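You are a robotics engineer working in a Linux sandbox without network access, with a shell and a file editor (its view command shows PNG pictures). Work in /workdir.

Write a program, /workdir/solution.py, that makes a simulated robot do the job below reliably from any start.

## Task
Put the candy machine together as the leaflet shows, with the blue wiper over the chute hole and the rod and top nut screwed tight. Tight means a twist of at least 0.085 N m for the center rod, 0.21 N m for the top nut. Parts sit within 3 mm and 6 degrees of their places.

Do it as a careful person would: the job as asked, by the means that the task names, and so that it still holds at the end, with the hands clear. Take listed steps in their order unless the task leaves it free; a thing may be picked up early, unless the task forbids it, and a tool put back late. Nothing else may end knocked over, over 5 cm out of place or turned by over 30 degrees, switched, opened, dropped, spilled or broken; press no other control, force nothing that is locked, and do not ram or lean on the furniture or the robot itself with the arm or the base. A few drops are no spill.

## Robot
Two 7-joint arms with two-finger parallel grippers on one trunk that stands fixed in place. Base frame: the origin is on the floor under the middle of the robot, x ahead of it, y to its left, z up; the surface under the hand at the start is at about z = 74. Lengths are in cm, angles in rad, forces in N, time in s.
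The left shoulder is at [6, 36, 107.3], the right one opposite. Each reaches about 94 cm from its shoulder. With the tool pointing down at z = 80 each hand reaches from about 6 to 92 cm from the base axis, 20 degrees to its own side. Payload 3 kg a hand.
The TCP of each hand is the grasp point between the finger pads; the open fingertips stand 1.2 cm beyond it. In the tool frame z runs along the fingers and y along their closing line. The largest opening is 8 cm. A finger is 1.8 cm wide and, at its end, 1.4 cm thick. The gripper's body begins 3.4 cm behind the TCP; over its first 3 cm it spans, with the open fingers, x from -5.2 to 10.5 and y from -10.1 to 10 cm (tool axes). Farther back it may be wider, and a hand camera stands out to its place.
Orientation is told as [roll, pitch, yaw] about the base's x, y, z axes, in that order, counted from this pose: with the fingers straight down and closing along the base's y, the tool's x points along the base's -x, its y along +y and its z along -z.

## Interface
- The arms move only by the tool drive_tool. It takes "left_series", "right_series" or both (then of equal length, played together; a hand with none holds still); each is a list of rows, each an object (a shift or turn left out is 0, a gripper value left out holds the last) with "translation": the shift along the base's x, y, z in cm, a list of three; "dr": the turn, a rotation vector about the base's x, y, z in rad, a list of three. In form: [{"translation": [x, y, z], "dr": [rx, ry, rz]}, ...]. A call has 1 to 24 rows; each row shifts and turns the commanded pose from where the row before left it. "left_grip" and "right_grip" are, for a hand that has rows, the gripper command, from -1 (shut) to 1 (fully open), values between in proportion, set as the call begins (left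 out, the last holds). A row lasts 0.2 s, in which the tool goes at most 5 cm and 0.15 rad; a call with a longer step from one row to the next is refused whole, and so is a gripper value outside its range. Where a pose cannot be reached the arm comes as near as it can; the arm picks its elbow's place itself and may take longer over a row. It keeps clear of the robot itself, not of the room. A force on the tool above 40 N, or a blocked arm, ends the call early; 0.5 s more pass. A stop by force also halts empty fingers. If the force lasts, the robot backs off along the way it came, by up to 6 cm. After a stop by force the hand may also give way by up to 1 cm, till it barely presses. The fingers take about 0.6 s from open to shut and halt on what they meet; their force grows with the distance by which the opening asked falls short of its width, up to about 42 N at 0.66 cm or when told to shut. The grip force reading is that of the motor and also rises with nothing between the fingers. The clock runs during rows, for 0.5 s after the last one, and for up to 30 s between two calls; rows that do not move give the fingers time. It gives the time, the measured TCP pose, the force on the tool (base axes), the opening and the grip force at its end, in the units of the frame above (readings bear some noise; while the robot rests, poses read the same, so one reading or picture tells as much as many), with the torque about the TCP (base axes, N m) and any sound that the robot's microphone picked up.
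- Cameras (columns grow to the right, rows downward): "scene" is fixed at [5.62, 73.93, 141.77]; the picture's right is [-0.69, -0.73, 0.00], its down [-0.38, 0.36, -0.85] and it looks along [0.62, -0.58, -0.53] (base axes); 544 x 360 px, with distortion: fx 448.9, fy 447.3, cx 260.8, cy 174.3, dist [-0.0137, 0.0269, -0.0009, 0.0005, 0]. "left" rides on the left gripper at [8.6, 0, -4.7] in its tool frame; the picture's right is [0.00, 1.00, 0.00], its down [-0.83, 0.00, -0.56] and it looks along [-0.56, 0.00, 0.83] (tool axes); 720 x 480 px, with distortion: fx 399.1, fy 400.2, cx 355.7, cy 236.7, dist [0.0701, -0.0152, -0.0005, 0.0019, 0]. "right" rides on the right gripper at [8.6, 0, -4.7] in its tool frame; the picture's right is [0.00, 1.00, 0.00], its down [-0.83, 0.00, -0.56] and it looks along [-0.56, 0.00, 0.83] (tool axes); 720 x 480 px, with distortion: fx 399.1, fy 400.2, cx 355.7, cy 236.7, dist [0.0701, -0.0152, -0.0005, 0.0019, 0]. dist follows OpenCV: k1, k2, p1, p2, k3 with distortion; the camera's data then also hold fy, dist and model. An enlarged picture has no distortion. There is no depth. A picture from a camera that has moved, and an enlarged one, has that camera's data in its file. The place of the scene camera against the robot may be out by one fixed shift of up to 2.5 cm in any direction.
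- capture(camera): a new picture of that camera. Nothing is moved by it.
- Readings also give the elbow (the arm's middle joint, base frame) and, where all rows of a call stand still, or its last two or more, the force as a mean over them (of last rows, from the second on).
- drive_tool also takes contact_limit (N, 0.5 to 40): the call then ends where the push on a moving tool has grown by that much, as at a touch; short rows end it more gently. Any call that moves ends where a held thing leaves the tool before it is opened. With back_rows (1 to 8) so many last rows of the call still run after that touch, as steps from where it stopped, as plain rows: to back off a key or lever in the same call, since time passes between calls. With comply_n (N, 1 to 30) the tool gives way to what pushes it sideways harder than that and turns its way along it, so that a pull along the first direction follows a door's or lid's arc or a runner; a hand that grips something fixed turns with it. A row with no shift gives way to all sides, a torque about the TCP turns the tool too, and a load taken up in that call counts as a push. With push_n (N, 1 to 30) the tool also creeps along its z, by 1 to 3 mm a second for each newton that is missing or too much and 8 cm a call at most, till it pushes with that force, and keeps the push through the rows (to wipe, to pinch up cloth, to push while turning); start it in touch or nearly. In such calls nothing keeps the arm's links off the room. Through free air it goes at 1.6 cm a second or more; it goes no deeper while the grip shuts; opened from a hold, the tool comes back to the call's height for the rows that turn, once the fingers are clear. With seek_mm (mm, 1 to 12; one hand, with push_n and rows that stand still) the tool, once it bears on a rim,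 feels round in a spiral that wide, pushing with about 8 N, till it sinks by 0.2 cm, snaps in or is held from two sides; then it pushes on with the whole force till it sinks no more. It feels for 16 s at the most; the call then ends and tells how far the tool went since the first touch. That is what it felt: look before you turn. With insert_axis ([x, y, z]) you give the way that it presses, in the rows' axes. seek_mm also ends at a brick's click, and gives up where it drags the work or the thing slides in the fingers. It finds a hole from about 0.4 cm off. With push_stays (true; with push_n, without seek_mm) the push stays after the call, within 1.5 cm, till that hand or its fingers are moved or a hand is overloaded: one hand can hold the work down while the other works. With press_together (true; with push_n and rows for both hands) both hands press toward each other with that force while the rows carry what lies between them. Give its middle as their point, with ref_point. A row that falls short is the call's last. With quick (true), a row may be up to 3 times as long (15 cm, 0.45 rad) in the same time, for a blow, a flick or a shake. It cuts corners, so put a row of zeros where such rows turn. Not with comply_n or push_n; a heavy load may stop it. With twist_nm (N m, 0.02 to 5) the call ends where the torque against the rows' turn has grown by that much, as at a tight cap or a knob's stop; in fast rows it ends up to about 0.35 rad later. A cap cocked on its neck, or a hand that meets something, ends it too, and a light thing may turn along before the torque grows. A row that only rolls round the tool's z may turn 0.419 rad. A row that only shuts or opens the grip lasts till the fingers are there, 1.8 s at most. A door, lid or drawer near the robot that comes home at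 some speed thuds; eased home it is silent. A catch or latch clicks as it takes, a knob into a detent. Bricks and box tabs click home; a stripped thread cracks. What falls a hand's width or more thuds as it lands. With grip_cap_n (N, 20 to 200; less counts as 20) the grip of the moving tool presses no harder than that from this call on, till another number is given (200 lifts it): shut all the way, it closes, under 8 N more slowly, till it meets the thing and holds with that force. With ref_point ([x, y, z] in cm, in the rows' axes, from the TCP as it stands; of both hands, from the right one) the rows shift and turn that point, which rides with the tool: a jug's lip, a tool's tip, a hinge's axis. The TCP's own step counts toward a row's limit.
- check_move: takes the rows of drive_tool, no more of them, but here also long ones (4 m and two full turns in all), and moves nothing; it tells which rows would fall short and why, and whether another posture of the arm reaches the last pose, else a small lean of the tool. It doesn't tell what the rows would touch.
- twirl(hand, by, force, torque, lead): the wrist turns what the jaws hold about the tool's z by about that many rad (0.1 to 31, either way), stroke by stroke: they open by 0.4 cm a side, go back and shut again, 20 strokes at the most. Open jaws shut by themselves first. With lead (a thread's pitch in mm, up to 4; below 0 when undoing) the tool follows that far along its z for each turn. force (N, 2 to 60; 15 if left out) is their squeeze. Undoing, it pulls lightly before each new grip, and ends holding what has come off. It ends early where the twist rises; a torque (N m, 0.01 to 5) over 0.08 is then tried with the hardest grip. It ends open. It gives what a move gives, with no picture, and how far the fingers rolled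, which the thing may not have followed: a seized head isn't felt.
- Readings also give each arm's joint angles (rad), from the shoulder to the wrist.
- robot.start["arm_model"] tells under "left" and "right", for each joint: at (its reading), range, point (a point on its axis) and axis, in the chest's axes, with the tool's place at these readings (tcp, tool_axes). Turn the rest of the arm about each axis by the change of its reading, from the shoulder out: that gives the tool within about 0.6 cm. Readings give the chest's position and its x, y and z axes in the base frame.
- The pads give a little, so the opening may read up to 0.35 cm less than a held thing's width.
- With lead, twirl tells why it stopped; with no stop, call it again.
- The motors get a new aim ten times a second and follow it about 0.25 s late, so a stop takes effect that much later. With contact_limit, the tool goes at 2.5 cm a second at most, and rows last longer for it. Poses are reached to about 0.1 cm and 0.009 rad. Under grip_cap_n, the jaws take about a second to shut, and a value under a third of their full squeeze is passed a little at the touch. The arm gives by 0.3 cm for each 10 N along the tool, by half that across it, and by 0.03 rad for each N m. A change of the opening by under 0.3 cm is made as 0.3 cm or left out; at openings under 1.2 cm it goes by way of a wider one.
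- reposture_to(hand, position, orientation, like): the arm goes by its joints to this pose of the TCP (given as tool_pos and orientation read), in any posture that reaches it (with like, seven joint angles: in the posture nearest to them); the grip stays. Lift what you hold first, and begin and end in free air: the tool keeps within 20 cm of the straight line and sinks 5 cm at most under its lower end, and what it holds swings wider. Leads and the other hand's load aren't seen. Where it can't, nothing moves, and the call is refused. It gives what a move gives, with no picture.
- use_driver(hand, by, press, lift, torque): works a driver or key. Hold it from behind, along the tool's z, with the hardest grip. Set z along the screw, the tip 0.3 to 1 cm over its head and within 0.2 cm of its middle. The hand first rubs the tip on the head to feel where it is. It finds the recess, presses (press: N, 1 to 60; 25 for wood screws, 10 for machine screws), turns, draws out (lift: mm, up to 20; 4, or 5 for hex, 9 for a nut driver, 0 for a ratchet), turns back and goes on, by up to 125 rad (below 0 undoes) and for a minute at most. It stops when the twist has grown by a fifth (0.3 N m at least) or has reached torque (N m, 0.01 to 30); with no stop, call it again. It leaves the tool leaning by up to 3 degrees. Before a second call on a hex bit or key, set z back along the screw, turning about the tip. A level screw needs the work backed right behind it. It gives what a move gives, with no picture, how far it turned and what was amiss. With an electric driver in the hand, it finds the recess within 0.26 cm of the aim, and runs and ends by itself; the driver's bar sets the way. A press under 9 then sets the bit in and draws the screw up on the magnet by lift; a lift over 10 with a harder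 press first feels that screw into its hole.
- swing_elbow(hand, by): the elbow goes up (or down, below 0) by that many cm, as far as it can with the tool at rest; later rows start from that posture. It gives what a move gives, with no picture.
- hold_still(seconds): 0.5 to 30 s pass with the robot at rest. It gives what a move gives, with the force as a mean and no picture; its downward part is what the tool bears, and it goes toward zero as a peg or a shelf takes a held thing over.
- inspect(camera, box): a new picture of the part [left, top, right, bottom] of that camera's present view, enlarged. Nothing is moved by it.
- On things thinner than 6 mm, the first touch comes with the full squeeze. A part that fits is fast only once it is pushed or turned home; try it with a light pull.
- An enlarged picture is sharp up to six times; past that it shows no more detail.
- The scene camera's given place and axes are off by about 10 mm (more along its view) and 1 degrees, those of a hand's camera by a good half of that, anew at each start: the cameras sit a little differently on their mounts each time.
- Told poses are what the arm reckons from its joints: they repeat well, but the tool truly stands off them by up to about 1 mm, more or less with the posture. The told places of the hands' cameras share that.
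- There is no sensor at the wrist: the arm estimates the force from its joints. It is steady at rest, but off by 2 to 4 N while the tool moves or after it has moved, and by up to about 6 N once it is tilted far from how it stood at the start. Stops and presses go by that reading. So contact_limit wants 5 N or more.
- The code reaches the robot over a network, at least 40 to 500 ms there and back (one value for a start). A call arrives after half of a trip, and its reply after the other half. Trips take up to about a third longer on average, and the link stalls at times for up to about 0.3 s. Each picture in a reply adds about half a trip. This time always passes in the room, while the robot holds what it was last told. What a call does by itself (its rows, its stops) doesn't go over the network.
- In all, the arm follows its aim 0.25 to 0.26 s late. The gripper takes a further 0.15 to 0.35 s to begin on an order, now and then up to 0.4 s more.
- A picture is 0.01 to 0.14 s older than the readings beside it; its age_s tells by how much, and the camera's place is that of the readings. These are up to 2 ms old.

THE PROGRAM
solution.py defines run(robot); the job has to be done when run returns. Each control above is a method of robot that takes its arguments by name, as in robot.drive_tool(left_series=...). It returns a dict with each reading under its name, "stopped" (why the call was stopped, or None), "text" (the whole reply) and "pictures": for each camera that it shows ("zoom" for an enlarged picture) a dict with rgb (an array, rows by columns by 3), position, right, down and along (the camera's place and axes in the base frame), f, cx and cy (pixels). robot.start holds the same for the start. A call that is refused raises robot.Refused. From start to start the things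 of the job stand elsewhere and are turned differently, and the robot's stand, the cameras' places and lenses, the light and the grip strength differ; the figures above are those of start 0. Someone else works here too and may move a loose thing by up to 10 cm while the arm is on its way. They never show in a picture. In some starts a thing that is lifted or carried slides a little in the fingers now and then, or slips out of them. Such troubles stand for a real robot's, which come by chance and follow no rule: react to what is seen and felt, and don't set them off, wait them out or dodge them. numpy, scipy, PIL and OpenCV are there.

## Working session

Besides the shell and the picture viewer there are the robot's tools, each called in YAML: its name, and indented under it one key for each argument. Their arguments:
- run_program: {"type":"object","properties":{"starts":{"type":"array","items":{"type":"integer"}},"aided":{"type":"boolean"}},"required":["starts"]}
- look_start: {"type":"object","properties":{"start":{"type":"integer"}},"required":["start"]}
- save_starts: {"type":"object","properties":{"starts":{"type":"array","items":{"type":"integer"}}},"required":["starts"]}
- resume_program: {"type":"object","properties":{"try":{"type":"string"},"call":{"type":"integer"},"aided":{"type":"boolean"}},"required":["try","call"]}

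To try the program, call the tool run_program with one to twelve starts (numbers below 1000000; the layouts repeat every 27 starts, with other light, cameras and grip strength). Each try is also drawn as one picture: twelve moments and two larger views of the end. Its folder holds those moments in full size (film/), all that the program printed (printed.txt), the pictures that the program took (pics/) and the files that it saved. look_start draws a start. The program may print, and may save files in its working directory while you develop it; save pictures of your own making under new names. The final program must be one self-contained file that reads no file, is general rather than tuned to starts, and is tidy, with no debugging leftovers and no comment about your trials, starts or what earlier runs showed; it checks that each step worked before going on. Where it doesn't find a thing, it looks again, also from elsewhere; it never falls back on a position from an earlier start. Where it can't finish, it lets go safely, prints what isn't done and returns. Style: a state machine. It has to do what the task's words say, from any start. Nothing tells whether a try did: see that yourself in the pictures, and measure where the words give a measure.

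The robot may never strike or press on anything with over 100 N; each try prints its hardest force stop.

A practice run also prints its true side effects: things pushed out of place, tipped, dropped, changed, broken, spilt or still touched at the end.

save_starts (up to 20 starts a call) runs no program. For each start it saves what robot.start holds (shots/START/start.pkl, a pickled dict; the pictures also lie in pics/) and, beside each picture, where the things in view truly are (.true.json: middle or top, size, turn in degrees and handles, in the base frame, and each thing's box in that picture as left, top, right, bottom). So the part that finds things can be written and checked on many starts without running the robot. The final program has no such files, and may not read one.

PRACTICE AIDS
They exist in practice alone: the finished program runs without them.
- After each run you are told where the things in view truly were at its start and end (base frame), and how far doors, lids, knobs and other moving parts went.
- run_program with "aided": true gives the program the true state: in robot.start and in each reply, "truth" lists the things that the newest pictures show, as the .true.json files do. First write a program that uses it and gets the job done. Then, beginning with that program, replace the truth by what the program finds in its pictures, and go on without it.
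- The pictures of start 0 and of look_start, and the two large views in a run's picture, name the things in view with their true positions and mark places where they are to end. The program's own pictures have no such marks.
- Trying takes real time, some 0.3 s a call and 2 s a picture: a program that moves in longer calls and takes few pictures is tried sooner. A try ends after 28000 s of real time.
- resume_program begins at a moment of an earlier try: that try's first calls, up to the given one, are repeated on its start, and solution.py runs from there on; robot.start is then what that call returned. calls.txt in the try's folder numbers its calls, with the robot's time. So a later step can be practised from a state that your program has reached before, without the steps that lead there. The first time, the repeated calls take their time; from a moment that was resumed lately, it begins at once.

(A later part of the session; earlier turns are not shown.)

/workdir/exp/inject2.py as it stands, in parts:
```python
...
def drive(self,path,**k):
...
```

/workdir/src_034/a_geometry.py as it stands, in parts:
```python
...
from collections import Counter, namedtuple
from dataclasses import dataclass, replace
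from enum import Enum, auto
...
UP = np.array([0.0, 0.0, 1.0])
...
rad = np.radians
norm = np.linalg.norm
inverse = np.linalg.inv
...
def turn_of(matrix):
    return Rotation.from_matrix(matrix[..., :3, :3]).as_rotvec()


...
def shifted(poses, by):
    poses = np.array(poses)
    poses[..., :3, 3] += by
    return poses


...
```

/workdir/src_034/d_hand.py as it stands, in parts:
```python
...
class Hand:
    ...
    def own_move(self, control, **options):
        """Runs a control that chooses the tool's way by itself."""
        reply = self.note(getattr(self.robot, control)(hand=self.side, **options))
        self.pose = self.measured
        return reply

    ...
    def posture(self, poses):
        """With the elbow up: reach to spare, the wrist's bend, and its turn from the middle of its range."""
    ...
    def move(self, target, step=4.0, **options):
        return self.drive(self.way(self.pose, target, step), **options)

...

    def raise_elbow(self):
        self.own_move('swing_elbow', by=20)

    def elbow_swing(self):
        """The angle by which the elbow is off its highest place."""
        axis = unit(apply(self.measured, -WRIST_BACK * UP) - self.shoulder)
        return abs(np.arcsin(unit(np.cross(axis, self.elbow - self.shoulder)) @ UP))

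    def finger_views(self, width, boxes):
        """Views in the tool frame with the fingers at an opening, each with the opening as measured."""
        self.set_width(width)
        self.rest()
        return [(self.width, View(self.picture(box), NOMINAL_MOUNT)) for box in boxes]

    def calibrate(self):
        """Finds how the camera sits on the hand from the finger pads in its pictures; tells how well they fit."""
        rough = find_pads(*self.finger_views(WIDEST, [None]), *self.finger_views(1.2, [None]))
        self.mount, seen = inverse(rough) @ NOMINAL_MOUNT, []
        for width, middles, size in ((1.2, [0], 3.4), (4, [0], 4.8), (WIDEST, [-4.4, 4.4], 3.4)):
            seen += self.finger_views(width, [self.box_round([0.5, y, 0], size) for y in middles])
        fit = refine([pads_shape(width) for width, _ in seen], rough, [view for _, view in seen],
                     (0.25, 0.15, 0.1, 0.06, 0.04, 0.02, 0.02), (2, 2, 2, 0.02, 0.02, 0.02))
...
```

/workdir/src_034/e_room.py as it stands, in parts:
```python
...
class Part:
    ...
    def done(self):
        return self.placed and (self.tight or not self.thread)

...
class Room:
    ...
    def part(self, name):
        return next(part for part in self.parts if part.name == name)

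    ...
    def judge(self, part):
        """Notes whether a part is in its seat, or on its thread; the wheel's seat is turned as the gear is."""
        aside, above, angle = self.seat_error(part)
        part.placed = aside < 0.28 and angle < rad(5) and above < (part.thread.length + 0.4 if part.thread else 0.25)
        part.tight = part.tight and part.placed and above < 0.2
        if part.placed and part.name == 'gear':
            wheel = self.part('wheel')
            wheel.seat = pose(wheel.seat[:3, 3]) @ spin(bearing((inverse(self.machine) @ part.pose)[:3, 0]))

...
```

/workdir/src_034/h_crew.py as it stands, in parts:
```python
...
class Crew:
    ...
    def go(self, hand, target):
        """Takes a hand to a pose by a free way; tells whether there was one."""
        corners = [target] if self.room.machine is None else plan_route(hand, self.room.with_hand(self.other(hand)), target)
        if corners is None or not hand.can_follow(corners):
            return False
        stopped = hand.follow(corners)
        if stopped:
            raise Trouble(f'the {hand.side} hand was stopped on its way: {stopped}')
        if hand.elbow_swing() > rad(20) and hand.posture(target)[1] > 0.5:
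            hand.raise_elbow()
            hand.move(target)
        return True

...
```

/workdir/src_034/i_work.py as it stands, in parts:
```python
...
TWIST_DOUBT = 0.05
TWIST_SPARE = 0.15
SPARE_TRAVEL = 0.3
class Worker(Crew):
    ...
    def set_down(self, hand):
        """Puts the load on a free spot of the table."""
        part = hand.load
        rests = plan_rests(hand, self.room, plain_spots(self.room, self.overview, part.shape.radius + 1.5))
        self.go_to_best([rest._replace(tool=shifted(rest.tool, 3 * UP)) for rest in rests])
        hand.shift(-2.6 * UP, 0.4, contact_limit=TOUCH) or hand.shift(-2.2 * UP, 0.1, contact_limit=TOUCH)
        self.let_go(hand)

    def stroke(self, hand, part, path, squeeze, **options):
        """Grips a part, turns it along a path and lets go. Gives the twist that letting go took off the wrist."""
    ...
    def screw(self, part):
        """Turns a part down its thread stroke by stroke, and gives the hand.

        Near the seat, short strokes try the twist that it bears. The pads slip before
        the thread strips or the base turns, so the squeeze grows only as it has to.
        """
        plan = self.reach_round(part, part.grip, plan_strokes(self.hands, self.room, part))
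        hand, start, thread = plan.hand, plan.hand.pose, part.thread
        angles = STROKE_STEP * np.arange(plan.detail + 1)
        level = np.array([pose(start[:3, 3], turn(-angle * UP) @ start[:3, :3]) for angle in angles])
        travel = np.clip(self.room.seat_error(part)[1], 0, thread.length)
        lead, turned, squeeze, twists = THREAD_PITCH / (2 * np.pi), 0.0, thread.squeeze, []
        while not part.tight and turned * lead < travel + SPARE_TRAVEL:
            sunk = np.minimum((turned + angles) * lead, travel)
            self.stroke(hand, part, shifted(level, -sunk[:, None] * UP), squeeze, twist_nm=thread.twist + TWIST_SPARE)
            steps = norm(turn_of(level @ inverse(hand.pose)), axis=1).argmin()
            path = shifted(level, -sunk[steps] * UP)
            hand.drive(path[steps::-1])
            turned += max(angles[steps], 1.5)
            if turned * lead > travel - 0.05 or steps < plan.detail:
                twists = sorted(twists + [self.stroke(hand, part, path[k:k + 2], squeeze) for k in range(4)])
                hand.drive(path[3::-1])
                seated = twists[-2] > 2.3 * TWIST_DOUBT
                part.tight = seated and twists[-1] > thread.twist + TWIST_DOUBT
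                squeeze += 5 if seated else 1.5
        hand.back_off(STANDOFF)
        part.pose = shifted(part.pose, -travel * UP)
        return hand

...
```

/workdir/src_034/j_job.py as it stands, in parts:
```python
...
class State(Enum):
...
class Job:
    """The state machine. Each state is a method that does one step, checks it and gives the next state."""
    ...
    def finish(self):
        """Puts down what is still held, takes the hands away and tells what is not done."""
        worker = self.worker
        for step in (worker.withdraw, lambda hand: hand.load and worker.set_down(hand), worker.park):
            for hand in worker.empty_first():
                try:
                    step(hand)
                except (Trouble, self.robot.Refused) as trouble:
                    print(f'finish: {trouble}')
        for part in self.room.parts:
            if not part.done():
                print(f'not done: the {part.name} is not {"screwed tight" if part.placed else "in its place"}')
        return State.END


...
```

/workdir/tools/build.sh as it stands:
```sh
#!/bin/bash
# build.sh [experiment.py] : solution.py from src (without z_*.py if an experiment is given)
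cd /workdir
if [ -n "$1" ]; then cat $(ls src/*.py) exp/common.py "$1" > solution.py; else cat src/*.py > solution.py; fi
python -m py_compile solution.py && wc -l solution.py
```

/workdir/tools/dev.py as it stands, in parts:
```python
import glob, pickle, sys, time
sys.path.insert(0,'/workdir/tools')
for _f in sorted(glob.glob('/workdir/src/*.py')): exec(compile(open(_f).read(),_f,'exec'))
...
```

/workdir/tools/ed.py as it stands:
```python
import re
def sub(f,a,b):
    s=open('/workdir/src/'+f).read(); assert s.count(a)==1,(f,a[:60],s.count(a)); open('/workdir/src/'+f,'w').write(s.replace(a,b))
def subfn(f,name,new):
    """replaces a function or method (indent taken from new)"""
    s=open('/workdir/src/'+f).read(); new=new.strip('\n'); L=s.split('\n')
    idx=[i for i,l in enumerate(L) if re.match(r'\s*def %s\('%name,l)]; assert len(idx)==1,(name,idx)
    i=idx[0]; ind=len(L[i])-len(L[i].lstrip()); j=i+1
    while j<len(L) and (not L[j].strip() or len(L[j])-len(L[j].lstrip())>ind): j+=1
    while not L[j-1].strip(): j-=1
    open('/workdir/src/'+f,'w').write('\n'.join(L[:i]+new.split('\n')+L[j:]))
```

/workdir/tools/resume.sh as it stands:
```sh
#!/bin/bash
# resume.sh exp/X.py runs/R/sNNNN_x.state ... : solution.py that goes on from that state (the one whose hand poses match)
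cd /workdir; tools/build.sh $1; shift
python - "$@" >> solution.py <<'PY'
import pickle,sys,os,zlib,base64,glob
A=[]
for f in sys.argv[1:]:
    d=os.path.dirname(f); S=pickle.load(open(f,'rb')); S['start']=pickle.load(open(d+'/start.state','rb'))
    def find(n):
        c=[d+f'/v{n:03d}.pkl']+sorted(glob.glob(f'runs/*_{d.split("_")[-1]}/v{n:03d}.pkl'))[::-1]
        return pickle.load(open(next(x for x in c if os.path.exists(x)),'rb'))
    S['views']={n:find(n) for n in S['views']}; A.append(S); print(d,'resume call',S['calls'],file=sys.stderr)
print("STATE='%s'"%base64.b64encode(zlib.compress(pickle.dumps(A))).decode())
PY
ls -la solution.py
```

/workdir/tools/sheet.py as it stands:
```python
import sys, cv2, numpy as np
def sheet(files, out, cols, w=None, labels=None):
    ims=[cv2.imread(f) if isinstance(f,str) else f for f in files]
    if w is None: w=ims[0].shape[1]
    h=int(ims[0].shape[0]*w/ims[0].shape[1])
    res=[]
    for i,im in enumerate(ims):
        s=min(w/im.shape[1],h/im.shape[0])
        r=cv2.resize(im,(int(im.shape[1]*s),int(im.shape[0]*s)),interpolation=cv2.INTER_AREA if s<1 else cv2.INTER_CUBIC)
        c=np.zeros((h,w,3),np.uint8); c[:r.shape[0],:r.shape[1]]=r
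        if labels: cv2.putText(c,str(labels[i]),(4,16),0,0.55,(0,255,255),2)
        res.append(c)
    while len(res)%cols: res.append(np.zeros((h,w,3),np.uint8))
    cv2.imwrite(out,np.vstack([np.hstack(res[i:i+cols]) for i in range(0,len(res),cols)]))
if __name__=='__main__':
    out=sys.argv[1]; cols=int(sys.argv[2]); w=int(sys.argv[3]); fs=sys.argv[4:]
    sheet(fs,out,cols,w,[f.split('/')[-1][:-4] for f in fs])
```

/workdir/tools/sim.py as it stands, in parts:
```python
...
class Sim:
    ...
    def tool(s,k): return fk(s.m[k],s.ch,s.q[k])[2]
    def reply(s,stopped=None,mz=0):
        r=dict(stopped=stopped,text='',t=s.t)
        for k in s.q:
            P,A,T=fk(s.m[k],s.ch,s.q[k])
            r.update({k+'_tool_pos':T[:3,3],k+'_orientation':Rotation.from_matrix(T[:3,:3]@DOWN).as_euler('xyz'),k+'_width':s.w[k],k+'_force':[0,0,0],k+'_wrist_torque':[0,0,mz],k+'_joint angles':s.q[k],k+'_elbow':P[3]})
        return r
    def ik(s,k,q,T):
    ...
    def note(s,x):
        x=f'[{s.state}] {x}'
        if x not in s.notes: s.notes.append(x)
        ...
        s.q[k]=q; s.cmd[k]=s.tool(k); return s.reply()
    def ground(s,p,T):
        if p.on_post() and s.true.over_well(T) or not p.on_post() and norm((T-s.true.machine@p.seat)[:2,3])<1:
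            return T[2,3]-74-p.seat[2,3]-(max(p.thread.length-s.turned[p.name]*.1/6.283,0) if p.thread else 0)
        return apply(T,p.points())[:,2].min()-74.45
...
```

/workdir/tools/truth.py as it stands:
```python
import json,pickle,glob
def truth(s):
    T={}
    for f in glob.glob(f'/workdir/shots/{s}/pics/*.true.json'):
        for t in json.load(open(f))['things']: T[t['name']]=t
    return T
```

```bash
cd /workdir; sed -i "s#'/workdir/src/'+f#'/workdir/src/'+f.removesuffix('.py')+'.py'#g" tools/ed.py; python - <<'EOF'
import sys; sys.path.insert(0,'/workdir/tools'); from ed import *
sub('d_hand','''    def raise_elbow(self):
        self.own_move('swing_elbow', by=20)
''','''    def raise_elbow(self):
        self.own_move('swing_elbow', by=20)
        self.unwind()

    def unwind(self):
        """With the upper arm upright, the first and third joints can wind up against each other; this undoes that."""
        first, second, third, *others = self.joints.tolist()
        if abs(third) > 0.5 and abs(second) < 0.15:
            with suppress(self.robot.Refused):
                self.own_move('reposture_to', like=[first + third, float(second * np.cos(third)), 0.0, *others],
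                              position=self.reply[self.side + '_tool_pos'], orientation=self.reply[self.side + '_orientation'])

    def settle(self, target):
        """In free air, brings the arm back to its usual posture, and the tool back to its target."""
        if self.elbow_swing() > rad(20) and self.posture(target)[1] > 0.5:
            self.raise_elbow()
        self.unwind()
        if self.pose is self.measured or norm((self.measured - self.pose)[:3, 3]) > 0.2:
            self.pose = self.measured
            self.move(target)
''')
sub('a_geometry','from dataclasses','from contextlib import suppress\nfrom dataclasses')
sub('h_crew','''        if hand.elbow_swing() > rad(20) and hand.posture(target)[1] > 0.5:
            hand.raise_elbow()
            hand.move(target)
''','''        hand.settle(target)
''')
sub('e_room','part.placed and above < 0.2','part.placed and above < 0.35')
sub('i_work','''        while not part.tight and turned * lead < travel + SPARE_TRAVEL:
            sunk = np.minimum((turned + angles) * lead, travel)
            self.stroke(hand, part, shifted(level, -sunk[:, None] * UP), squeeze, twist_nm=thread.twist + TWIST_SPARE)
            steps = norm(turn_of(level @ inverse(hand.pose)), axis=1).argmin()
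            path = shifted(level, -sunk[steps] * UP)
            hand.drive(path[steps::-1])
            turned += max(angles[steps], 1.5)
            if turned * lead > travel - 0.05 or steps < plan.detail:
                twists = sorted(twists + [self.stroke(hand, part, path[k:k + 2], squeeze) for k in range(4)])
                hand.drive(path[3::-1])
                seated = twists[-2] > 2.3 * TWIST_DOUBT
                part.tight = seated and twists[-1] > thread.twist + TWIST_DOUBT
                squeeze += 5 if seated else 1.5
''','''        path, near = level, travel < 0.25
        while turned * lead < travel + SPARE_TRAVEL:
            if near:
                twists = sorted(twists + [self.stroke(hand, part, path[k:k + 2], squeeze) for k in range(4)])
                hand.drive(path[3::-1])
                seated = twists[-2] > 2.3 * TWIST_DOUBT
                part.tight = seated and twists[-1] > thread.twist + TWIST_DOUBT
                squeeze += 5 if seated else 1.5
            if part.tight:
                break
            sunk = np.minimum((turned + angles) * lead, travel)
            self.stroke(hand, part, shifted(level, -sunk[:, None] * UP), squeeze, twist_nm=thread.twist + TWIST_SPARE)
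            steps = norm(turn_of(level @ inverse(hand.pose)), axis=1).argmin()
            path = shifted(level, -sunk[steps] * UP)
            hand.drive(path[steps::-1])
            turned += max(angles[steps], 1.5)
            near = turned * lead > travel - 0.05 or steps < plan.detail
''')
sub('j_job','''        for step in (worker.withdraw, lambda hand: hand.load and worker.set_down(hand), worker.park):
''','''        for step in 2 * [worker.withdraw, lambda hand: hand.load and worker.set_down(hand)] + [worker.park]:
''')
s=open('/workdir/tools/sim.py').read()
s=s.replace("    def ground(s,p,T):","    def reposture_to(s,hand,like,position,orientation):\n        k=hand; s.q[k]=s.ik(k,np.array(like),s.tool(k))[0]; s.cmd[k]=s.tool(k); s.note('reposture'); return s.reply()\n    def ground(s,p,T):")
open('/workdir/tools/sim.py','w').write(s)
EOF
tools/resume.sh exp/full.py runs/032_start203/s0223_find_gear.state runs/032_start205/s0174_find_gear.state runs/032_start206/s0185_find_gear.state runs/032_start200/s0175_find_gear.state runs/032_start211/s0308_find_wheel.state runs/032_start210/s0555_find_wiper.state; cat exp/inject2.py
```

```text
2485 solution.py
-rw-r--r-- 1 agent agent 12953876 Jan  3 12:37 solution.py
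_drive2=Hand.drive; _todo={}; _rng=[None]; _watch=[None,None]
_TN=dict(gear='drive gear',wheel='portion wheel',wiper='wiper',rod='center rod',globe='globe',lid='globe lid',nut='top nut',dish='catch dish')
PLAN=lambda rng:{str(n):('near' if rng.random()<0.65 else 'far') for n in rng.choice(list(_TN),4,replace=False)}
def drive(self,path,**k):
    if _rng[0] is None:
        s=self.robot.start; _rng[0]=np.random.default_rng(int(abs(s['pictures']['left']['f']*1000+s['pictures']['right']['cx']*100)))
        _todo.update(PLAN(_rng[0])); log('INJECT plan',_todo)
    part,room=self.load,_room[0]
    if part and _todo.get(part.name) and room.due(part) and self.side+'_grip' not in k and 'push_n' not in k:
        fast='contact_limit' not in k
        for i,T in enumerate(path):
            x,y,z=apply(inverse(room.machine),(T@self.hold)[:3,3]); d=np.hypot(x-part.seat[0,3],y)
            if _todo[part.name]=='far': p=0.15*fast*(d>14 and z>7)+0.5*(d<=14)
            else: p=(d<=14)*(0.16 if fast else 0.04 if part.name=='globe' else 0.1)*(z>part.gate+0.3)
            if _rng[0].random()<p:
                _todo[part.name]=None
                if i and _drive2(self,path[:i],**k): return 'stopped'
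                self.load=None
                _drive2(self,path[i:i+4],**{self.side+'_grip':min(2*(self.width+0.5)/8-1,1)},**k)
                self.load=part; self.release(); log('INJECT drop',part.name,np.round([x,y,z],1)); _watch[:]=part.name,None
                self.rest(1.5); _seen(self.robot.capture(camera='scene'))
                raise Trouble(f'the {part.name} slipped out of the fingers (injected)')
    return _drive2(self,path,**k)
Hand.drive=drive
def _seen(r):
    T=r.get('truth') or []
    for t in T['things'] if isinstance(T,dict) else T:
        if _watch[0] and t['name']==_TN[_watch[0]]:
            s=f"{apply(inverse(_room[0].machine),t['centre']).round(1)} tilt {t.get('tilt')}"
            if _watch[1] is None: log('INJECT truth',_watch[0],s,t['centre'],'view',_n[0]+1)
            _watch[1]=s
    return r
def picture(self,box=None):
    if box is None: return _seen(self.robot.capture(camera=self.side))['pictures'][self.side]
    return _seen(self.robot.inspect(camera=self.side,box=[int(e) for e in box]))['pictures']['zoom']
Hand.picture=pictureruns/032_start203 resume call 223
runs/032_start205 resume call 174
runs/032_start206 resume call 185
runs/032_start200 resume call 175
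runs/032_start211 resume call 308
runs/032_start210 resume call 555
```

```bash
cd /workdir; cat > exp/one.py <<'EOF'
_choose=Job.choose; _first=[None]
def choose(self):
    _first[0]=_first[0] or self.part
    if _first[0].done(): return State.FINISH
    return _choose(self)
Job.choose=choose
EOF
tools/resume.sh exp/one.py runs/032_start203/s0223_find_gear.state runs/032_start205/s0174_find_gear.state runs/032_start206/s0185_find_gear.state runs/032_start200/s0175_find_gear.state runs/032_start211/s0308_find_wheel.state runs/032_start210/s0555_find_wiper.state 2>/dev/null
```

```text
2491 solution.py
-rw-r--r-- 1 agent agent 12954053 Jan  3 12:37 solution.py
```

resume_program:
  try: "032_start203"
  call: 223

```text
start 203: the program ran to its end; ended at 1594 s after 512 calls; force stops 1, the hardest at 40 N; side effects: none; picture: runs/037_start203/film.png
truly, at the start (base frame, cm): drive gear middle [58.5, -17.8, 75.4], turned 171.0 degrees; portion wheel middle [62.3, -5.1, 76.0], turned 160.0 degrees; wiper middle [61.7, -27.5, 75.6], turned 114.0 degrees; globe middle [72.9, 49.8, 80.5], turned -85.0 degrees; globe lid middle [74.5, 25.7, 75.7], turned 125.0 degrees; catch dish middle [58.5, 28.4, 75.6], turned 105.0 degrees; center rod middle [77.4, -27.7, 80.3], turned -2.0 degrees; top nut middle [79.8, -14.4, 76.0], turned 135.0 degrees; candy machine base middle [70.8, 10.2, 80.5], turned -90.0 degrees; candy machine handle middle [74.0, 3.4, 78.1], turned to -720.0 degrees (shut -720.0, open 720.0); globe board middle [71.1, 38.1, 74.4], turned -99.0 degrees; candy machine leaflet middle [94.6, 10.2, 87.3], turned -90.0 degrees
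truly, at the end (base frame, cm): drive gear middle [69.8, -23.8, 76.3], turned 94.0 degrees; portion wheel middle [62.3, -5.1, 76.0], turned 160.0 degrees; wiper middle [61.7, -27.5, 75.6], turned 114.0 degrees; globe middle [72.9, 49.8, 80.5], turned -85.0 degrees; globe lid middle [74.5, 25.7, 75.7], turned 125.0 degrees; catch dish middle [58.5, 28.4, 75.6], turned 105.0 degrees; center rod middle [77.4, -27.7, 80.3], turned -2.0 degrees; top nut middle [79.8, -14.4, 76.0], turned 135.0 degrees; globe board middle [71.1, 38.1, 74.4], turned -99.0 degrees
truly, parts that move: candy machine handle turns from -720 (shut) to 720 (open) degrees: -720 at the start, -720 to -720 on the way, -720 at the end
bring_out: the gear is not in the fingers as it should be
recover: the gear slipped out of the fingers
bring_out: the gear slipped out of the fingers
bring_out: the fingers missed the gear
set_down: the gear slipped out of the fingers
not done: the gear is not in its place
not done: the wheel is not in its place
not done: the wiper is not in its place
not done: the rod is not in its place
not done: the globe is not in its place
not done: the lid is not in its place
not done: the nut is not in its place
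not done: the dish is not in its place
```

resume_program:
  try: "032_start211"
  call: 308

```text
start 211: the program ran to its end; ended at 1170 s after 253 calls; force stops 0; side effects: none; picture: runs/038_start211/film.png
truly, at the start (base frame, cm): drive gear middle [63.8, -23.8, 76.1], turned -7.0 degrees; portion wheel middle [76.6, -18.5, 76.1], turned 129.0 degrees; wiper middle [63.5, -41.0, 75.5], turned 121.0 degrees; globe middle [71.8, 37.8, 80.5], turned 51.0 degrees; globe lid middle [82.5, 18.6, 75.7], turned 21.0 degrees; catch dish middle [66.7, 18.1, 75.7], turned 158.0 degrees; center rod middle [79.8, -37.3, 80.3], turned 0.0 degrees; top nut middle [86.8, -45.8, 75.1], turned 82.0 degrees
truly, at the end (base frame, cm): drive gear middle [79.0, 0.3, 82.4], turned 30.0 degrees; portion wheel middle [72.7, -34.3, 76.1], turned -169.0 degrees; wiper middle [63.5, -41.0, 75.5], turned 121.0 degrees; globe middle [71.8, 37.8, 80.5], turned 51.0 degrees; globe lid middle [82.5, 18.6, 75.7], turned 21.0 degrees; catch dish middle [66.7, 18.1, 75.7], turned 158.0 degrees; center rod middle [79.8, -37.3, 80.3], turned 0.0 degrees; top nut middle [86.8, -45.8, 75.1], turned 82.0 degrees; wheel board middle [74.8, -26.3, 75.1], turned -90.0 degrees; globe board middle [76.6, 31.9, 74.4], turned -86.0 degrees
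truly, parts that move: candy machine handle turns from -720 (shut) to 720 (open) degrees: -720 at the start, -720 to -719.7 on the way, -719.7 at the end
bring_out: the fingers missed the wheel
bring_out: the fingers missed the wheel
bring_out: the fingers missed the wheel
bring_out: the fingers missed the wheel
bring_out: the fingers missed the wheel
bring_out: the fingers missed the wheel
not done: the wheel is not in its place
not done: the wiper is not in its place
not done: the rod is not in its place
not done: the globe is not in its place
not done: the lid is not in its place
not done: the nut is not in its place
not done: the dish is not in its place
```

resume_program:
  try: "032_start210"
  call: 555

```text
start 210: the program ran to its end; ended at 1165 s after 131 calls; force stops 0; side effects: none; picture: runs/039_start210/film.png
truly, at the start (base frame, cm): drive gear middle [59.7, -15.6, 76.2], turned -177.0 degrees; portion wheel middle [70.6, -6.7, 76.1], turned -28.0 degrees; wiper middle [80.5, -17.9, 75.7], turned -97.0 degrees; globe middle [68.4, 49.7, 80.5], turned 81.0 degrees; globe lid middle [78.2, 34.6, 75.7], turned -9.0 degrees; catch dish middle [67.3, 25.7, 75.9], turned -109.0 degrees; center rod middle [73.6, -27.6, 80.3], turned -9.0 degrees; top nut middle [66.5, -28.6, 76.0], turned -41.0 degrees; candy machine base middle [70.8, 10.2, 80.5], turned -90.0 degrees; globe board middle [72.5, 40.0, 74.4], turned -88.0 degrees; wheel board middle [70.3, -16.0, 75.1], turned -99.0 degrees; candy machine handle middle [74.0, 3.4, 78.1], turned to -720.0 degrees (shut -720.0, open 720.0); candy machine leaflet middle [94.6, 10.2, 87.3], turned -90.0 degrees
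truly, at the end (base frame, cm): drive gear middle [74.0, 10.2, 82.4], turned -30.0 degrees; portion wheel middle [73.9, 10.3, 83.0], turned 30.0 degrees; wiper middle [72.5, 10.2, 85.1], turned -91.0 degrees; globe middle [68.4, 49.7, 80.5], turned 81.0 degrees; globe lid middle [78.2, 34.6, 75.7], turned -9.0 degrees; catch dish middle [67.3, 25.7, 75.9], turned -109.0 degrees; center rod middle [73.6, -27.6, 80.3], turned -9.0 degrees; top nut middle [66.5, -28.6, 76.0], turned -41.0 degrees; globe board middle [72.5, 40.0, 74.4], turned -88.0 degrees
truly, parts that move: candy machine handle turns from -720 (shut) to 720 (open) degrees: -720 at the start, -720 to -717.6 on the way, -717.6 at the end
bring_out: the wiper slipped out of the fingers
not done: the rod is not in its place
not done: the globe is not in its place
not done: the lid is not in its place
not done: the nut is not in its place
not done: the dish is not in its place
```

```bash
cd /workdir; grep -v "^  >\|swing_elbow\|machine\| go True" runs/037_start203/log.txt | awk '/== BRING_OUT|== SET_DOWN|== PASS|== RECOVER/{p=1} /== LOCATE|== FIND/{p=0} p||/recognise|TROUBLE|SOUND/' | cut -c1-200 | sed 's/M=\[[^]]*\]//; s/contact_limit/cl/' | head -70
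```

```text
  recognise gear v[42, 43] s=0.25 [52.776 61.706 75.75 ] lean 86.4@177 yaw 80.2  (88.8s)
  recognise gear v[44, 45] s=0.33 [58.922 33.6   76.737] lean 58.4@-9 yaw 31.0  (155.7s)
  recognise gear v[46, 47] s=0.15 [73.678  9.853 82.852] lean 164.2@45 yaw 10.4  (3.9s)
  recognise gear v[52, 53] s=0.29 [52.833 12.741 76.089] lean 66.1@-180 yaw 45.4  (92.8s)
  recognise gear v[56, 57] s=0.86 [72.985  8.182 82.542] lean 43.5@-131 yaw -36.7  (16.4s)
== BRING_OUT gear call 318 t=514
 > pick gear
 > reach_round gear
    l drive1 left_grip=0.0 c319 t=539 at [ 77.8    6.94 100.56] w=4.11 g=0 F=[ 0.1 -0.7  0.6]  e=-8 off [-0.   -0.03 -0.05]  
    r drive1 right_grip=0.0 c320 t=540 at [ 59.07 -33.94 115.32] w=4.00 g=0 F=[ 0.  -0.1 -0.2]  e=-0 off [0.06 0.07 0.02]  
    l drive32  c323 t=547 at [71.93  6.85 91.3 ] w=4.11 g=0 F=[-0.8 -1.4  0.5]  e=-14 off [ 0.05  0.02 -0.07]  
  refine gear v[58] s=0.86 [72.955  8.185 82.667] lean 43.3@-131 yaw -36.9 d [-0.03   0.003  0.125] r [-0.1  0.3 -0.2] (0.4s)
    l drive9 cl=7.0 c326 t=552 at [71.82  6.84 87.02] w=4.11 g=0 F=[-0.4  1.3  0.1]  e=-15 off [-0.02  0.    0.02]  
    l drive3 cl=7.0 c327 t=553 at [71.84  6.82 86.26] w=4.11 g=0 F=[ 1.1 -0.3  0.6]  e=-15 off [-0.01 -0.02 -0.04]  
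    l drive4 cl=7.0 c328 t=554 at [71.84  6.79 85.87] w=4.11 g=0 F=[-1.  -1.7  0.3]  e=-15 off [ 0.   -0.06  0.02]  
    l drive3 cl=7.0 c329 t=556 at [71.81  6.89 85.52] w=4.11 g=0 F=[-0.8  0.   0.3]  e=-15 off [-0.02 -0.01  0.02]  
    l drive1 left_grip=-1.0 grip_cap_n=40 c330 t=557 at [71.81  6.84 85.51] w=2.26 g=44 F=[ 1.  -1.3  1.6]  e=-15 off [-0.02 -0.06  0.01]  
 > lift_clear
    l drive17 cl=15 c331 t=559 at [71.7   6.6  87.19] w=2.11 g=44 F=[-4.8 -5.5 -2.5]  e=-15 off [-0.13 -0.3  -6.42] STOP stopped in row 7 (left hand): TOUCH 
  refine gear v[59] s=0.23 [72.83   7.967 84.296] lean 42.8@-130 yaw -37.0 d [ 0.014  0.019 -0.041] r [-0.   0.2 -0.2] (0.3s)
  search gear v[59] s=0.43 [73.251  8.247 83.897] lean 46.9@-129 yaw -32.6 d [ 0.435  0.299 -0.44 ] r [ 0.9 -5.1  4.5] (1.8s)
  search gear v[59] s=0.45 [72.898  8.012 83.824] lean 40.4@-128 yaw -30.5 d [ 0.083  0.064 -0.512] r [-4.1 -1.   6. ] (2.2s)
!! TROUBLE the gear is not in the fingers as it should be
== RECOVER gear call 333 t=560
 > withdraw
 > withdraw
    l drive1 left_grip=-1.0 c334 t=566 at [71.73  6.53 87.15] w=2.11 g=44 F=[-2.3 -5.8 -1.7]  e=-15 off [ 0.01 -0.01 -0.01]  
 > lift_clear
!! TROUBLE the gear slipped out of the fingers
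== RECOVER gear call 335 t=567
 > withdraw
    l drive1 left_grip=-0.625 c336 t=568 at [71.9   6.86 89.2 ] w=1.52 g=0 F=[ 1.  -1.7 -0.3]  e=-14 off [-0.02 -0.02  0.02]  
    l drive6 cl=14.0 c337 t=571 at [71.95  6.85 95.18] w=1.52 g=0 F=[ 0.2 -0.2 -0.5]  e=-14 off [-0.01 -0.    0.  ]  
 > withdraw
  recognise gear v[67, 68] s=0.33 [59.259 30.676 76.415] lean 121.7@57 yaw -49.3  (176.3s)
  recognise gear v[69, 70] s=0.40 [50.989  6.342 75.047] lean 102.0@180 yaw -115.5  (181.8s)
  recognise gear v[71, 72] s=0.43 [51.495 13.799 74.949] lean 109.7@-178 yaw -54.2  (93.7s)
  recognise gear v[73, 74] s=0.42 [50.68  30.098 76.324] lean 110.5@180 yaw 48.5  (167.9s)
  recognise gear v[75, 76] s=0.29 [72.233  7.347 83.694] lean 177.1@-57 yaw 18.8  (3.2s)
  recognise gear v[83, 84] s=0.85 [72.671  6.966 82.458] lean 41.3@-124 yaw -33.6  (73.8s)
== BRING_OUT gear call 455 t=852
 > pick gear
 > reach_round gear
    l drive1 left_grip=0.0 c456 t=883 at [ 78.01   5.69 100.57] w=4.00 g=0 F=[-0.4 -1.2  1.5]  e=-10 off [ 0.06  0.02 -0.04]  
    r drive1 right_grip=0.0 c457 t=884 at [ 59.02 -34.01 115.29] w=4.00 g=0 F=[-0.9 -0.6  0.8]  e=-0 off [ 0.01  0.   -0.01]  
    l drive14  c459 t=888 at [71.75  5.69 91.34] w=4.00 g=0 F=[ 0.3 -1.7  0.2]  e=-13 off [-0.    0.02 -0.06]  
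  refine gear v[85] s=0.81 [72.675  7.    82.616] lean 41.4@-123 yaw -33.7 d [0.005 0.034 0.159] r [ 0.2  0.1 -0.1] (0.4s)
    l drive9 cl=7.0 c462 t=892 at [71.82  5.85 87.01] w=4.00 g=0 F=[-1.1  0.  -0.2]  e=-14 off [ 0.03  0.02 -0.05]  
    l drive3 cl=7.0 c463 t=893 at [71.81  5.82 86.33] w=4.00 g=0 F=[-0.7 -0.8  1. ]  e=-14 off [ 0.03 -0.03 -0.03]  
    l drive4 cl=7.0 c464 t=894 at [71.77  5.9  85.83] w=4.00 g=0 F=[ 0.6 -0.9  1.6]  e=-14 off [-0.    0.   -0.08]  
    l drive3 cl=7.0 c465 t=896 at [71.78  5.88 85.52] w=4.00 g=0 F=[ 0.7 -1.6  2.4]  e=-14 off [-0.02 -0.02 -0.04]  
    l drive1 left_grip=-1.0 grip_cap_n=40 c466 t=897 at [71.84  5.82 85.68] w=2.18 g=44 F=[ 1.1 -2.9  2.7]  e=-14 off [ 0.04 -0.08  0.12]  
 > lift_clear
!! TROUBLE the gear slipped out of the fingers
== RECOVER gear call 467 t=898
 > withdraw
    l drive1 left_grip=-0.625 c468 t=900 at [71.84  5.92 87.85] w=1.52 g=0 F=[-0.1 -2.8 -0.9]  e=-14 off [ 0.    0.01 -0.04]  
    l drive6 cl=14.0 c469 t=903 at [71.81  5.76 93.89] w=1.52 g=0 F=[ 1.7 -0.4  1.1]  e=-13 off [0.03 0.04 0.  ]  
 > withdraw
  recognise gear v[93, 94] s=0.37 [60.836 47.878 76.021] lean 65.4@3 yaw -24.2  (169.3s)
  recognise gear v[95, 96] s=0.20 [54.473 41.159 77.122] lean 91.0@180 yaw -100.0  (93.7s)
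  recognise gear v[97, 98] s=0.39 [50.448 13.475 75.695] lean 74.4@-0 yaw -59.3  (191.0s)
  recognise gear v[99, 100] s=0.28 [52.965 23.078 77.315] lean 71.6@-180 yaw 70.0  (101.9s)
  recognise gear v[101, 102] s=0.00 [72.341  6.594 82.999] lean 0.0@0 yaw 0.0  (1.1s)
  recognise gear v[109, 110] s=0.88 [72.416  6.87  82.489] lean 41.4@-125 yaw 16.2  (76.6s)
== BRING_OUT gear call 581 t=1168
 > pick gear
 > reach_round gear
    l drive1 left_grip=0.0 c582 t=1200 at [ 72.53   4.94 101.27] w=4.00 g=0 F=[-2.8  0.3  1.7]  e=-12 off [-0.01  0.07 -0.03]  
    r drive1 right_grip=0.0 c583 t=1201 at [ 59.   -34.02 115.31] w=4.00 g=0 F=[0.2 0.4 1.4]  e=-0 off [-0.01 -0.01  0.01]  
```

```bash
cd /workdir; grep -v "^  >\|swing_elbow\|machine\| go True" runs/037_start203/log.txt | awk '/== BRING_OUT|== SET_DOWN|== PASS|== RECOVER/{p=1} /== LOCATE|== FIND/{p=0} p||/recognise.*s=0.[6-9]|TROUBLE|SOUND/' | cut -c1-200 | sed 's/M=\[[^]]*\]//; s/contact_limit/cl/' | awk '/call 581/{q=1} q' | grep -v "drive[349] cl=7.0.*\]  $" | head -60; grep -h "force on the tool\|over 40\|above 40" runs/03[789]*/log.txt | cut -c1-260
```

```text
== BRING_OUT gear call 581 t=1168
 > pick gear
 > reach_round gear
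    l drive1 left_grip=0.0 c582 t=1200 at [ 72.53   4.94 101.27] w=4.00 g=0 F=[-2.8  0.3  1.7]  e=-12 off [-0.01  0.07 -0.03]  
    r drive1 right_grip=0.0 c583 t=1201 at [ 59.   -34.02 115.31] w=4.00 g=0 F=[0.2 0.4 1.4]  e=-0 off [-0.01 -0.01  0.01]  
    l drive17  c585 t=1205 at [70.33  2.9  90.57] w=4.00 g=0 F=[-1.3 -1.3  1.2]  e=-17 off [ 0.    0.08 -0.04]  
  refine gear v[111] s=0.86 [72.367  6.939 82.604] lean 41.2@-124 yaw 16.1 d [-0.049  0.069  0.115] r [-0.1  0.4 -0. ] (0.5s)
    l drive1 left_grip=-1.0 grip_cap_n=40 c592 t=1214 at [71.75  5.36 86.49] w=0.00 g=34 F=[-1.9 -3.1  2.8]  e=-17 off [0.58 0.49 1.33] STOP stopped in row 1 (left hand): the forc
!! TROUBLE the fingers missed the gear
== RECOVER gear call 592 t=1214
 > withdraw
    l drive1 left_grip=-0.625 c593 t=1216 at [71.75  5.38 86.49] w=1.52 g=0 F=[-1.  -2.5  1.2]  e=-17 off [0.   0.02 0.  ]  ['stops so far: 1, the hardest at 40 N']
    l drive6 cl=14.0 c594 t=1219 at [70.78  3.4  92.08] w=1.52 g=0 F=[-0.1 -1.3  1.2]  e=-16 off [-0.01  0.1   0.04]  ['stops so far: 1, the hardest at 40 N']
 > withdraw
  recognise gear v[137, 138] s=0.87 [72.391  6.895 82.508] lean 42.2@-119 yaw -31.4  (18.5s)
== BRING_OUT gear call 712 t=1520
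 > pick gear
 > reach_round gear
    l drive1 left_grip=0.0 c713 t=1548 at [ 72.63   4.78 101.26] w=4.00 g=0 F=[-2.4 -1.4 -1.4]  e=-10 off [ 0.04  0.06 -0.03]  ['stops so far: 1, the hardest at 40 N']
    r drive1 right_grip=0.0 c714 t=1549 at [ 59.   -33.98 115.34] w=4.00 g=0 F=[-0.3  0.9  2.4]  e=-1 off [-0.01  0.03  0.04]  ['stops so far: 1, the hardest at 40 N']
    l drive15  c716 t=1553 at [ 59.    34.05 115.28] w=4.00 g=0 F=[-1.9 -2.  -1.3]  e=-0 off [-0.01  0.06 -0.02]  ['stops so far: 1, the hardest at 40 N']
    r drive13  c718 t=1557 at [71.59  5.55 91.45] w=4.00 g=0 F=[-0.5 -0.2  2. ]  e=-14 off [ 0.02 -0.1   0.03]  ['stops so far: 1, the hardest at 40 N']
  refine gear v[139] s=0.88 [72.423  6.87  82.671] lean 41.9@-119 yaw -31.9 d [ 0.032 -0.025  0.163] r [-0.3  0.  -0.5] (0.4s)
    r drive9 cl=7.0 c721 t=1561 at [71.55  5.52 87.15] w=4.00 g=0 F=[ 1.5 -0.7  1. ]  e=-14 off [ 0.01 -0.08  0.06]  ['stops so far: 1, the hardest at 40 N']
    r drive3 cl=7.0 c722 t=1563 at [71.63  5.58 86.44] w=4.00 g=0 F=[-0.6  0.4  0.9]  e=-14 off [ 0.1  -0.07  0.05]  ['stops so far: 1, the hardest at 40 N']
    r drive4 cl=7.0 c723 t=1564 at [71.48  5.59 85.96] w=4.00 g=0 F=[0.3 0.4 1.6]  e=-14 off [ 0.03 -0.06  0.02]  ['stops so far: 1, the hardest at 40 N']
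    r drive3 cl=7.0 c724 t=1566 at [71.48  5.58 85.63] w=4.00 g=0 F=[-0.8 -0.1  1.3]  e=-14 off [-0.   -0.07  0.04]  ['stops so far: 1, the hardest at 40 N']
    r drive1 right_grip=-1.0 grip_cap_n=40 c725 t=1567 at [71.5   5.58 85.76] w=2.22 g=44 F=[ 1.8 -0.7  2.4]  e=-14 off [ 0.02 -0.07  0.17]  ['stops so far: 1, the hardest at 40 N
 > lift_clear
    r drive17 cl=15 c726 t=1571 at [71.47  5.65 93.79] w=2.18 g=44 F=[-0.3  0.6 -0.5]  e=-14 off [-0.01 -0.    0.06]  ['stops so far: 1, the hardest at 40 N']
  refine gear v[140] s=0.34 [72.37   6.89  90.708] lean 41.9@-120 yaw -32.2 d [-0.019 -0.05   0.007] r [-0.  -0.1 -0.3] (0.4s)
  search gear v[140] s=0.88 [72.2    7.123 90.616] lean 43.1@-115 yaw -32.1 d [-0.19   0.182 -0.084] r [ 3.1  3.3 -0.2] (1.6s)
== SET_DOWN gear call 728 t=1572
 > set_down
    r drive16  c730 t=1583 at [ 67.75 -21.24  81.06] w=2.07 g=44 F=[0.3 2.7 1.1]  e=-9 off [-0.02  0.01 -0.02]  ['stops so far: 1, the hardest at 40 N']
!! TROUBLE the gear slipped out of the fingers
== FINISH gear call 731 t=1584
 > withdraw
 > withdraw
    r drive1 right_grip=-0.625 c732 t=1586 at [ 67.74 -21.32  78.57] w=1.52 g=0 F=[-1.9  2.5  1.9]  e=-9 off [ 0.   -0.01  0.  ]  ['stops so far: 1, the hardest at 40 N']
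    r drive7 cl=14.0 c733 t=1589 at [ 65.95 -17.49  82.87] w=1.52 g=0 F=[0.9 1.6 0.3]  e=-10 off [-0.06  0.02 -0.01]  ['stops so far: 1, the hardest at 40 N']
 > withdraw
 > withdraw
    r drive21  c735 t=1594 at [ 59.05 -34.04 115.35] w=1.52 g=0 F=[-0.2  0.1 -1.1]  e=-0 off [ 0.04 -0.03  0.05]  ['stops so far: 1, the hardest at 40 N']
END t 1593.7 calls 735
    l drive1 left_grip=-1.0 grip_cap_n=40 c592 t=1214 at [71.75  5.36 86.49] w=0.00 g=34 F=[-1.9 -3.1  2.8] M=[ 0.45  0.13 -0.25] e=-17 off [0.58 0.49 1.33] STOP stopped in row 1 (left hand): the force on the tool passed its limit at 40 N (the readings are fro
```

```bash
cd /workdir; grep -v "^  >\|swing_elbow\|machine\| go True" runs/038_start211/log.txt | awk '/== BRING_OUT|== SET_DOWN|== PASS/{p=1} /== LOCATE|== FIND|== RECOVER/{p=0} p||/recognise.*s=0.[6-9]|TROUBLE|SOUND/' | cut -c1-200 | sed 's/M=\[[^]]*\]//; s/contact_limit/cl/' | grep -v "drive[49] cl=7.0.*\]  $" | head -22; grep -n "def sheet" -A12 tools/dev.py; ls runs/038_start211/k* | head -30 | xargs -n1 basename | tr '\n' ' '
```

```text
  recognise wheel v[55, 56] s=0.95 [ 73.753 -16.919  77.237] lean 179.6@-124 yaw -2.9  (24.4s)
== BRING_OUT wheel call 337 t=645
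 > pick wheel
 > reach_round wheel
    r drive1 right_grip=1.0 c338 t=677 at [ 76.98 -23.48  97.11] w=7.99 g=0 F=[ 1.5  0.2 -1. ]  e=-5 off [-0.04 -0.01 -0.04]  
    r drive9  c340 t=680 at [ 75.35 -13.89  83.37] w=7.99 g=0 F=[ 2.6  0.  -0.9]  e=-11 off [-0.05 -0.   -0.04]  
  refine wheel v[57] s=0.94 [ 73.72  -16.929  77.299] lean 179.9@-26 yaw -3.0 d [-0.033 -0.01   0.062] r [ 0.3 -0.3 -0. ] (0.5s)
    r drive3 cl=7.0 c344 t=686 at [ 75.26 -14.02  78.31] w=7.99 g=0 F=[ 2.2 -0.4 -0.1]  e=-12 off [-0.05  0.04  0.01]  
    r drive3 cl=7.0 c346 t=689 at [ 75.26 -14.11  77.54] w=7.99 g=0 F=[ 2.2 -0.8  0. ]  e=-12 off [-0.05 -0.01  0.04]  
    r drive1 right_grip=-1.0 grip_cap_n=30 c347 t=692 at [ 75.26 -14.1   77.55] w=0.00 g=29 F=[ 2.2 -0.7  0.1]  e=-12 off [-0.05  0.    0.05]  
!! TROUBLE the fingers missed the wheel
  recognise wheel v[63, 64] s=0.94 [ 72.798 -18.797  77.18 ] lean 179.3@-44 yaw 12.2  (25.7s)
== BRING_OUT wheel call 379 t=740
 > pick wheel
 > reach_round wheel
    r drive1 right_grip=1.0 c380 t=772 at [ 70.53 -25.28  97.08] w=7.94 g=0 F=[ 2.1  0.2 -2.1]  e=-6 off [ 0.   -0.06 -0.07]  
    r drive6  c382 t=774 at [ 74.23 -15.81  83.33] w=7.94 g=0 F=[ 1.9 -0.7 -1. ]  e=-11 off [-0.01 -0.03 -0.03]  
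  refine wheel v[65] s=0.94 [ 72.774 -18.814  77.331] lean 179.9@-52 yaw 12.3 d [-0.024 -0.017  0.151] r [0.5 0.5 0.1] (0.4s)
    r drive3 cl=7.0 c386 t=780 at [ 74.14 -15.87  78.3 ] w=7.94 g=0 F=[ 1.4  0.9 -0.6]  e=-11 off [-0.05 -0.01 -0.03]  
    r drive3 cl=7.0 c388 t=783 at [ 74.13 -15.88  77.5 ] w=7.94 g=0 F=[ 2.5  0.  -0.5]  e=-11 off [-0.01 -0.03 -0.03]  
    r drive1 right_grip=-1.0 grip_cap_n=30 c389 t=787 at [ 74.12 -15.88  77.5 ] w=0.00 g=19 F=[ 2.3  0.1 -0.5]  e=-11 off [-0.02 -0.03 -0.03]  
!! TROUBLE the fingers missed the wheel
k051_wheel.jpg k052_wheel.jpg k055_wheel.jpg k056_wheel.jpg k057_wheel.jpg k059_machine.jpg k060_machine.jpg k063_wheel.jpg k064_wheel.jpg k065_wheel.jpg k067_machine.jpg k068_machine.jpg k071_wheel.jpg k072_wheel.jpg k073_wheel.jpg k075_machine.jpg k076_machine.jpg k079_wheel.jpg k080_wheel.jpg k081_wheel.jpg k083_machine.jpg k084_machine.jpg k087_wheel.jpg k088_wheel.jpg k089_wheel.jpg k091_machine.jpg k092_machine.jpg k095_wheel.jpg k096_wheel.jpg k097_wheel.jpg 
```

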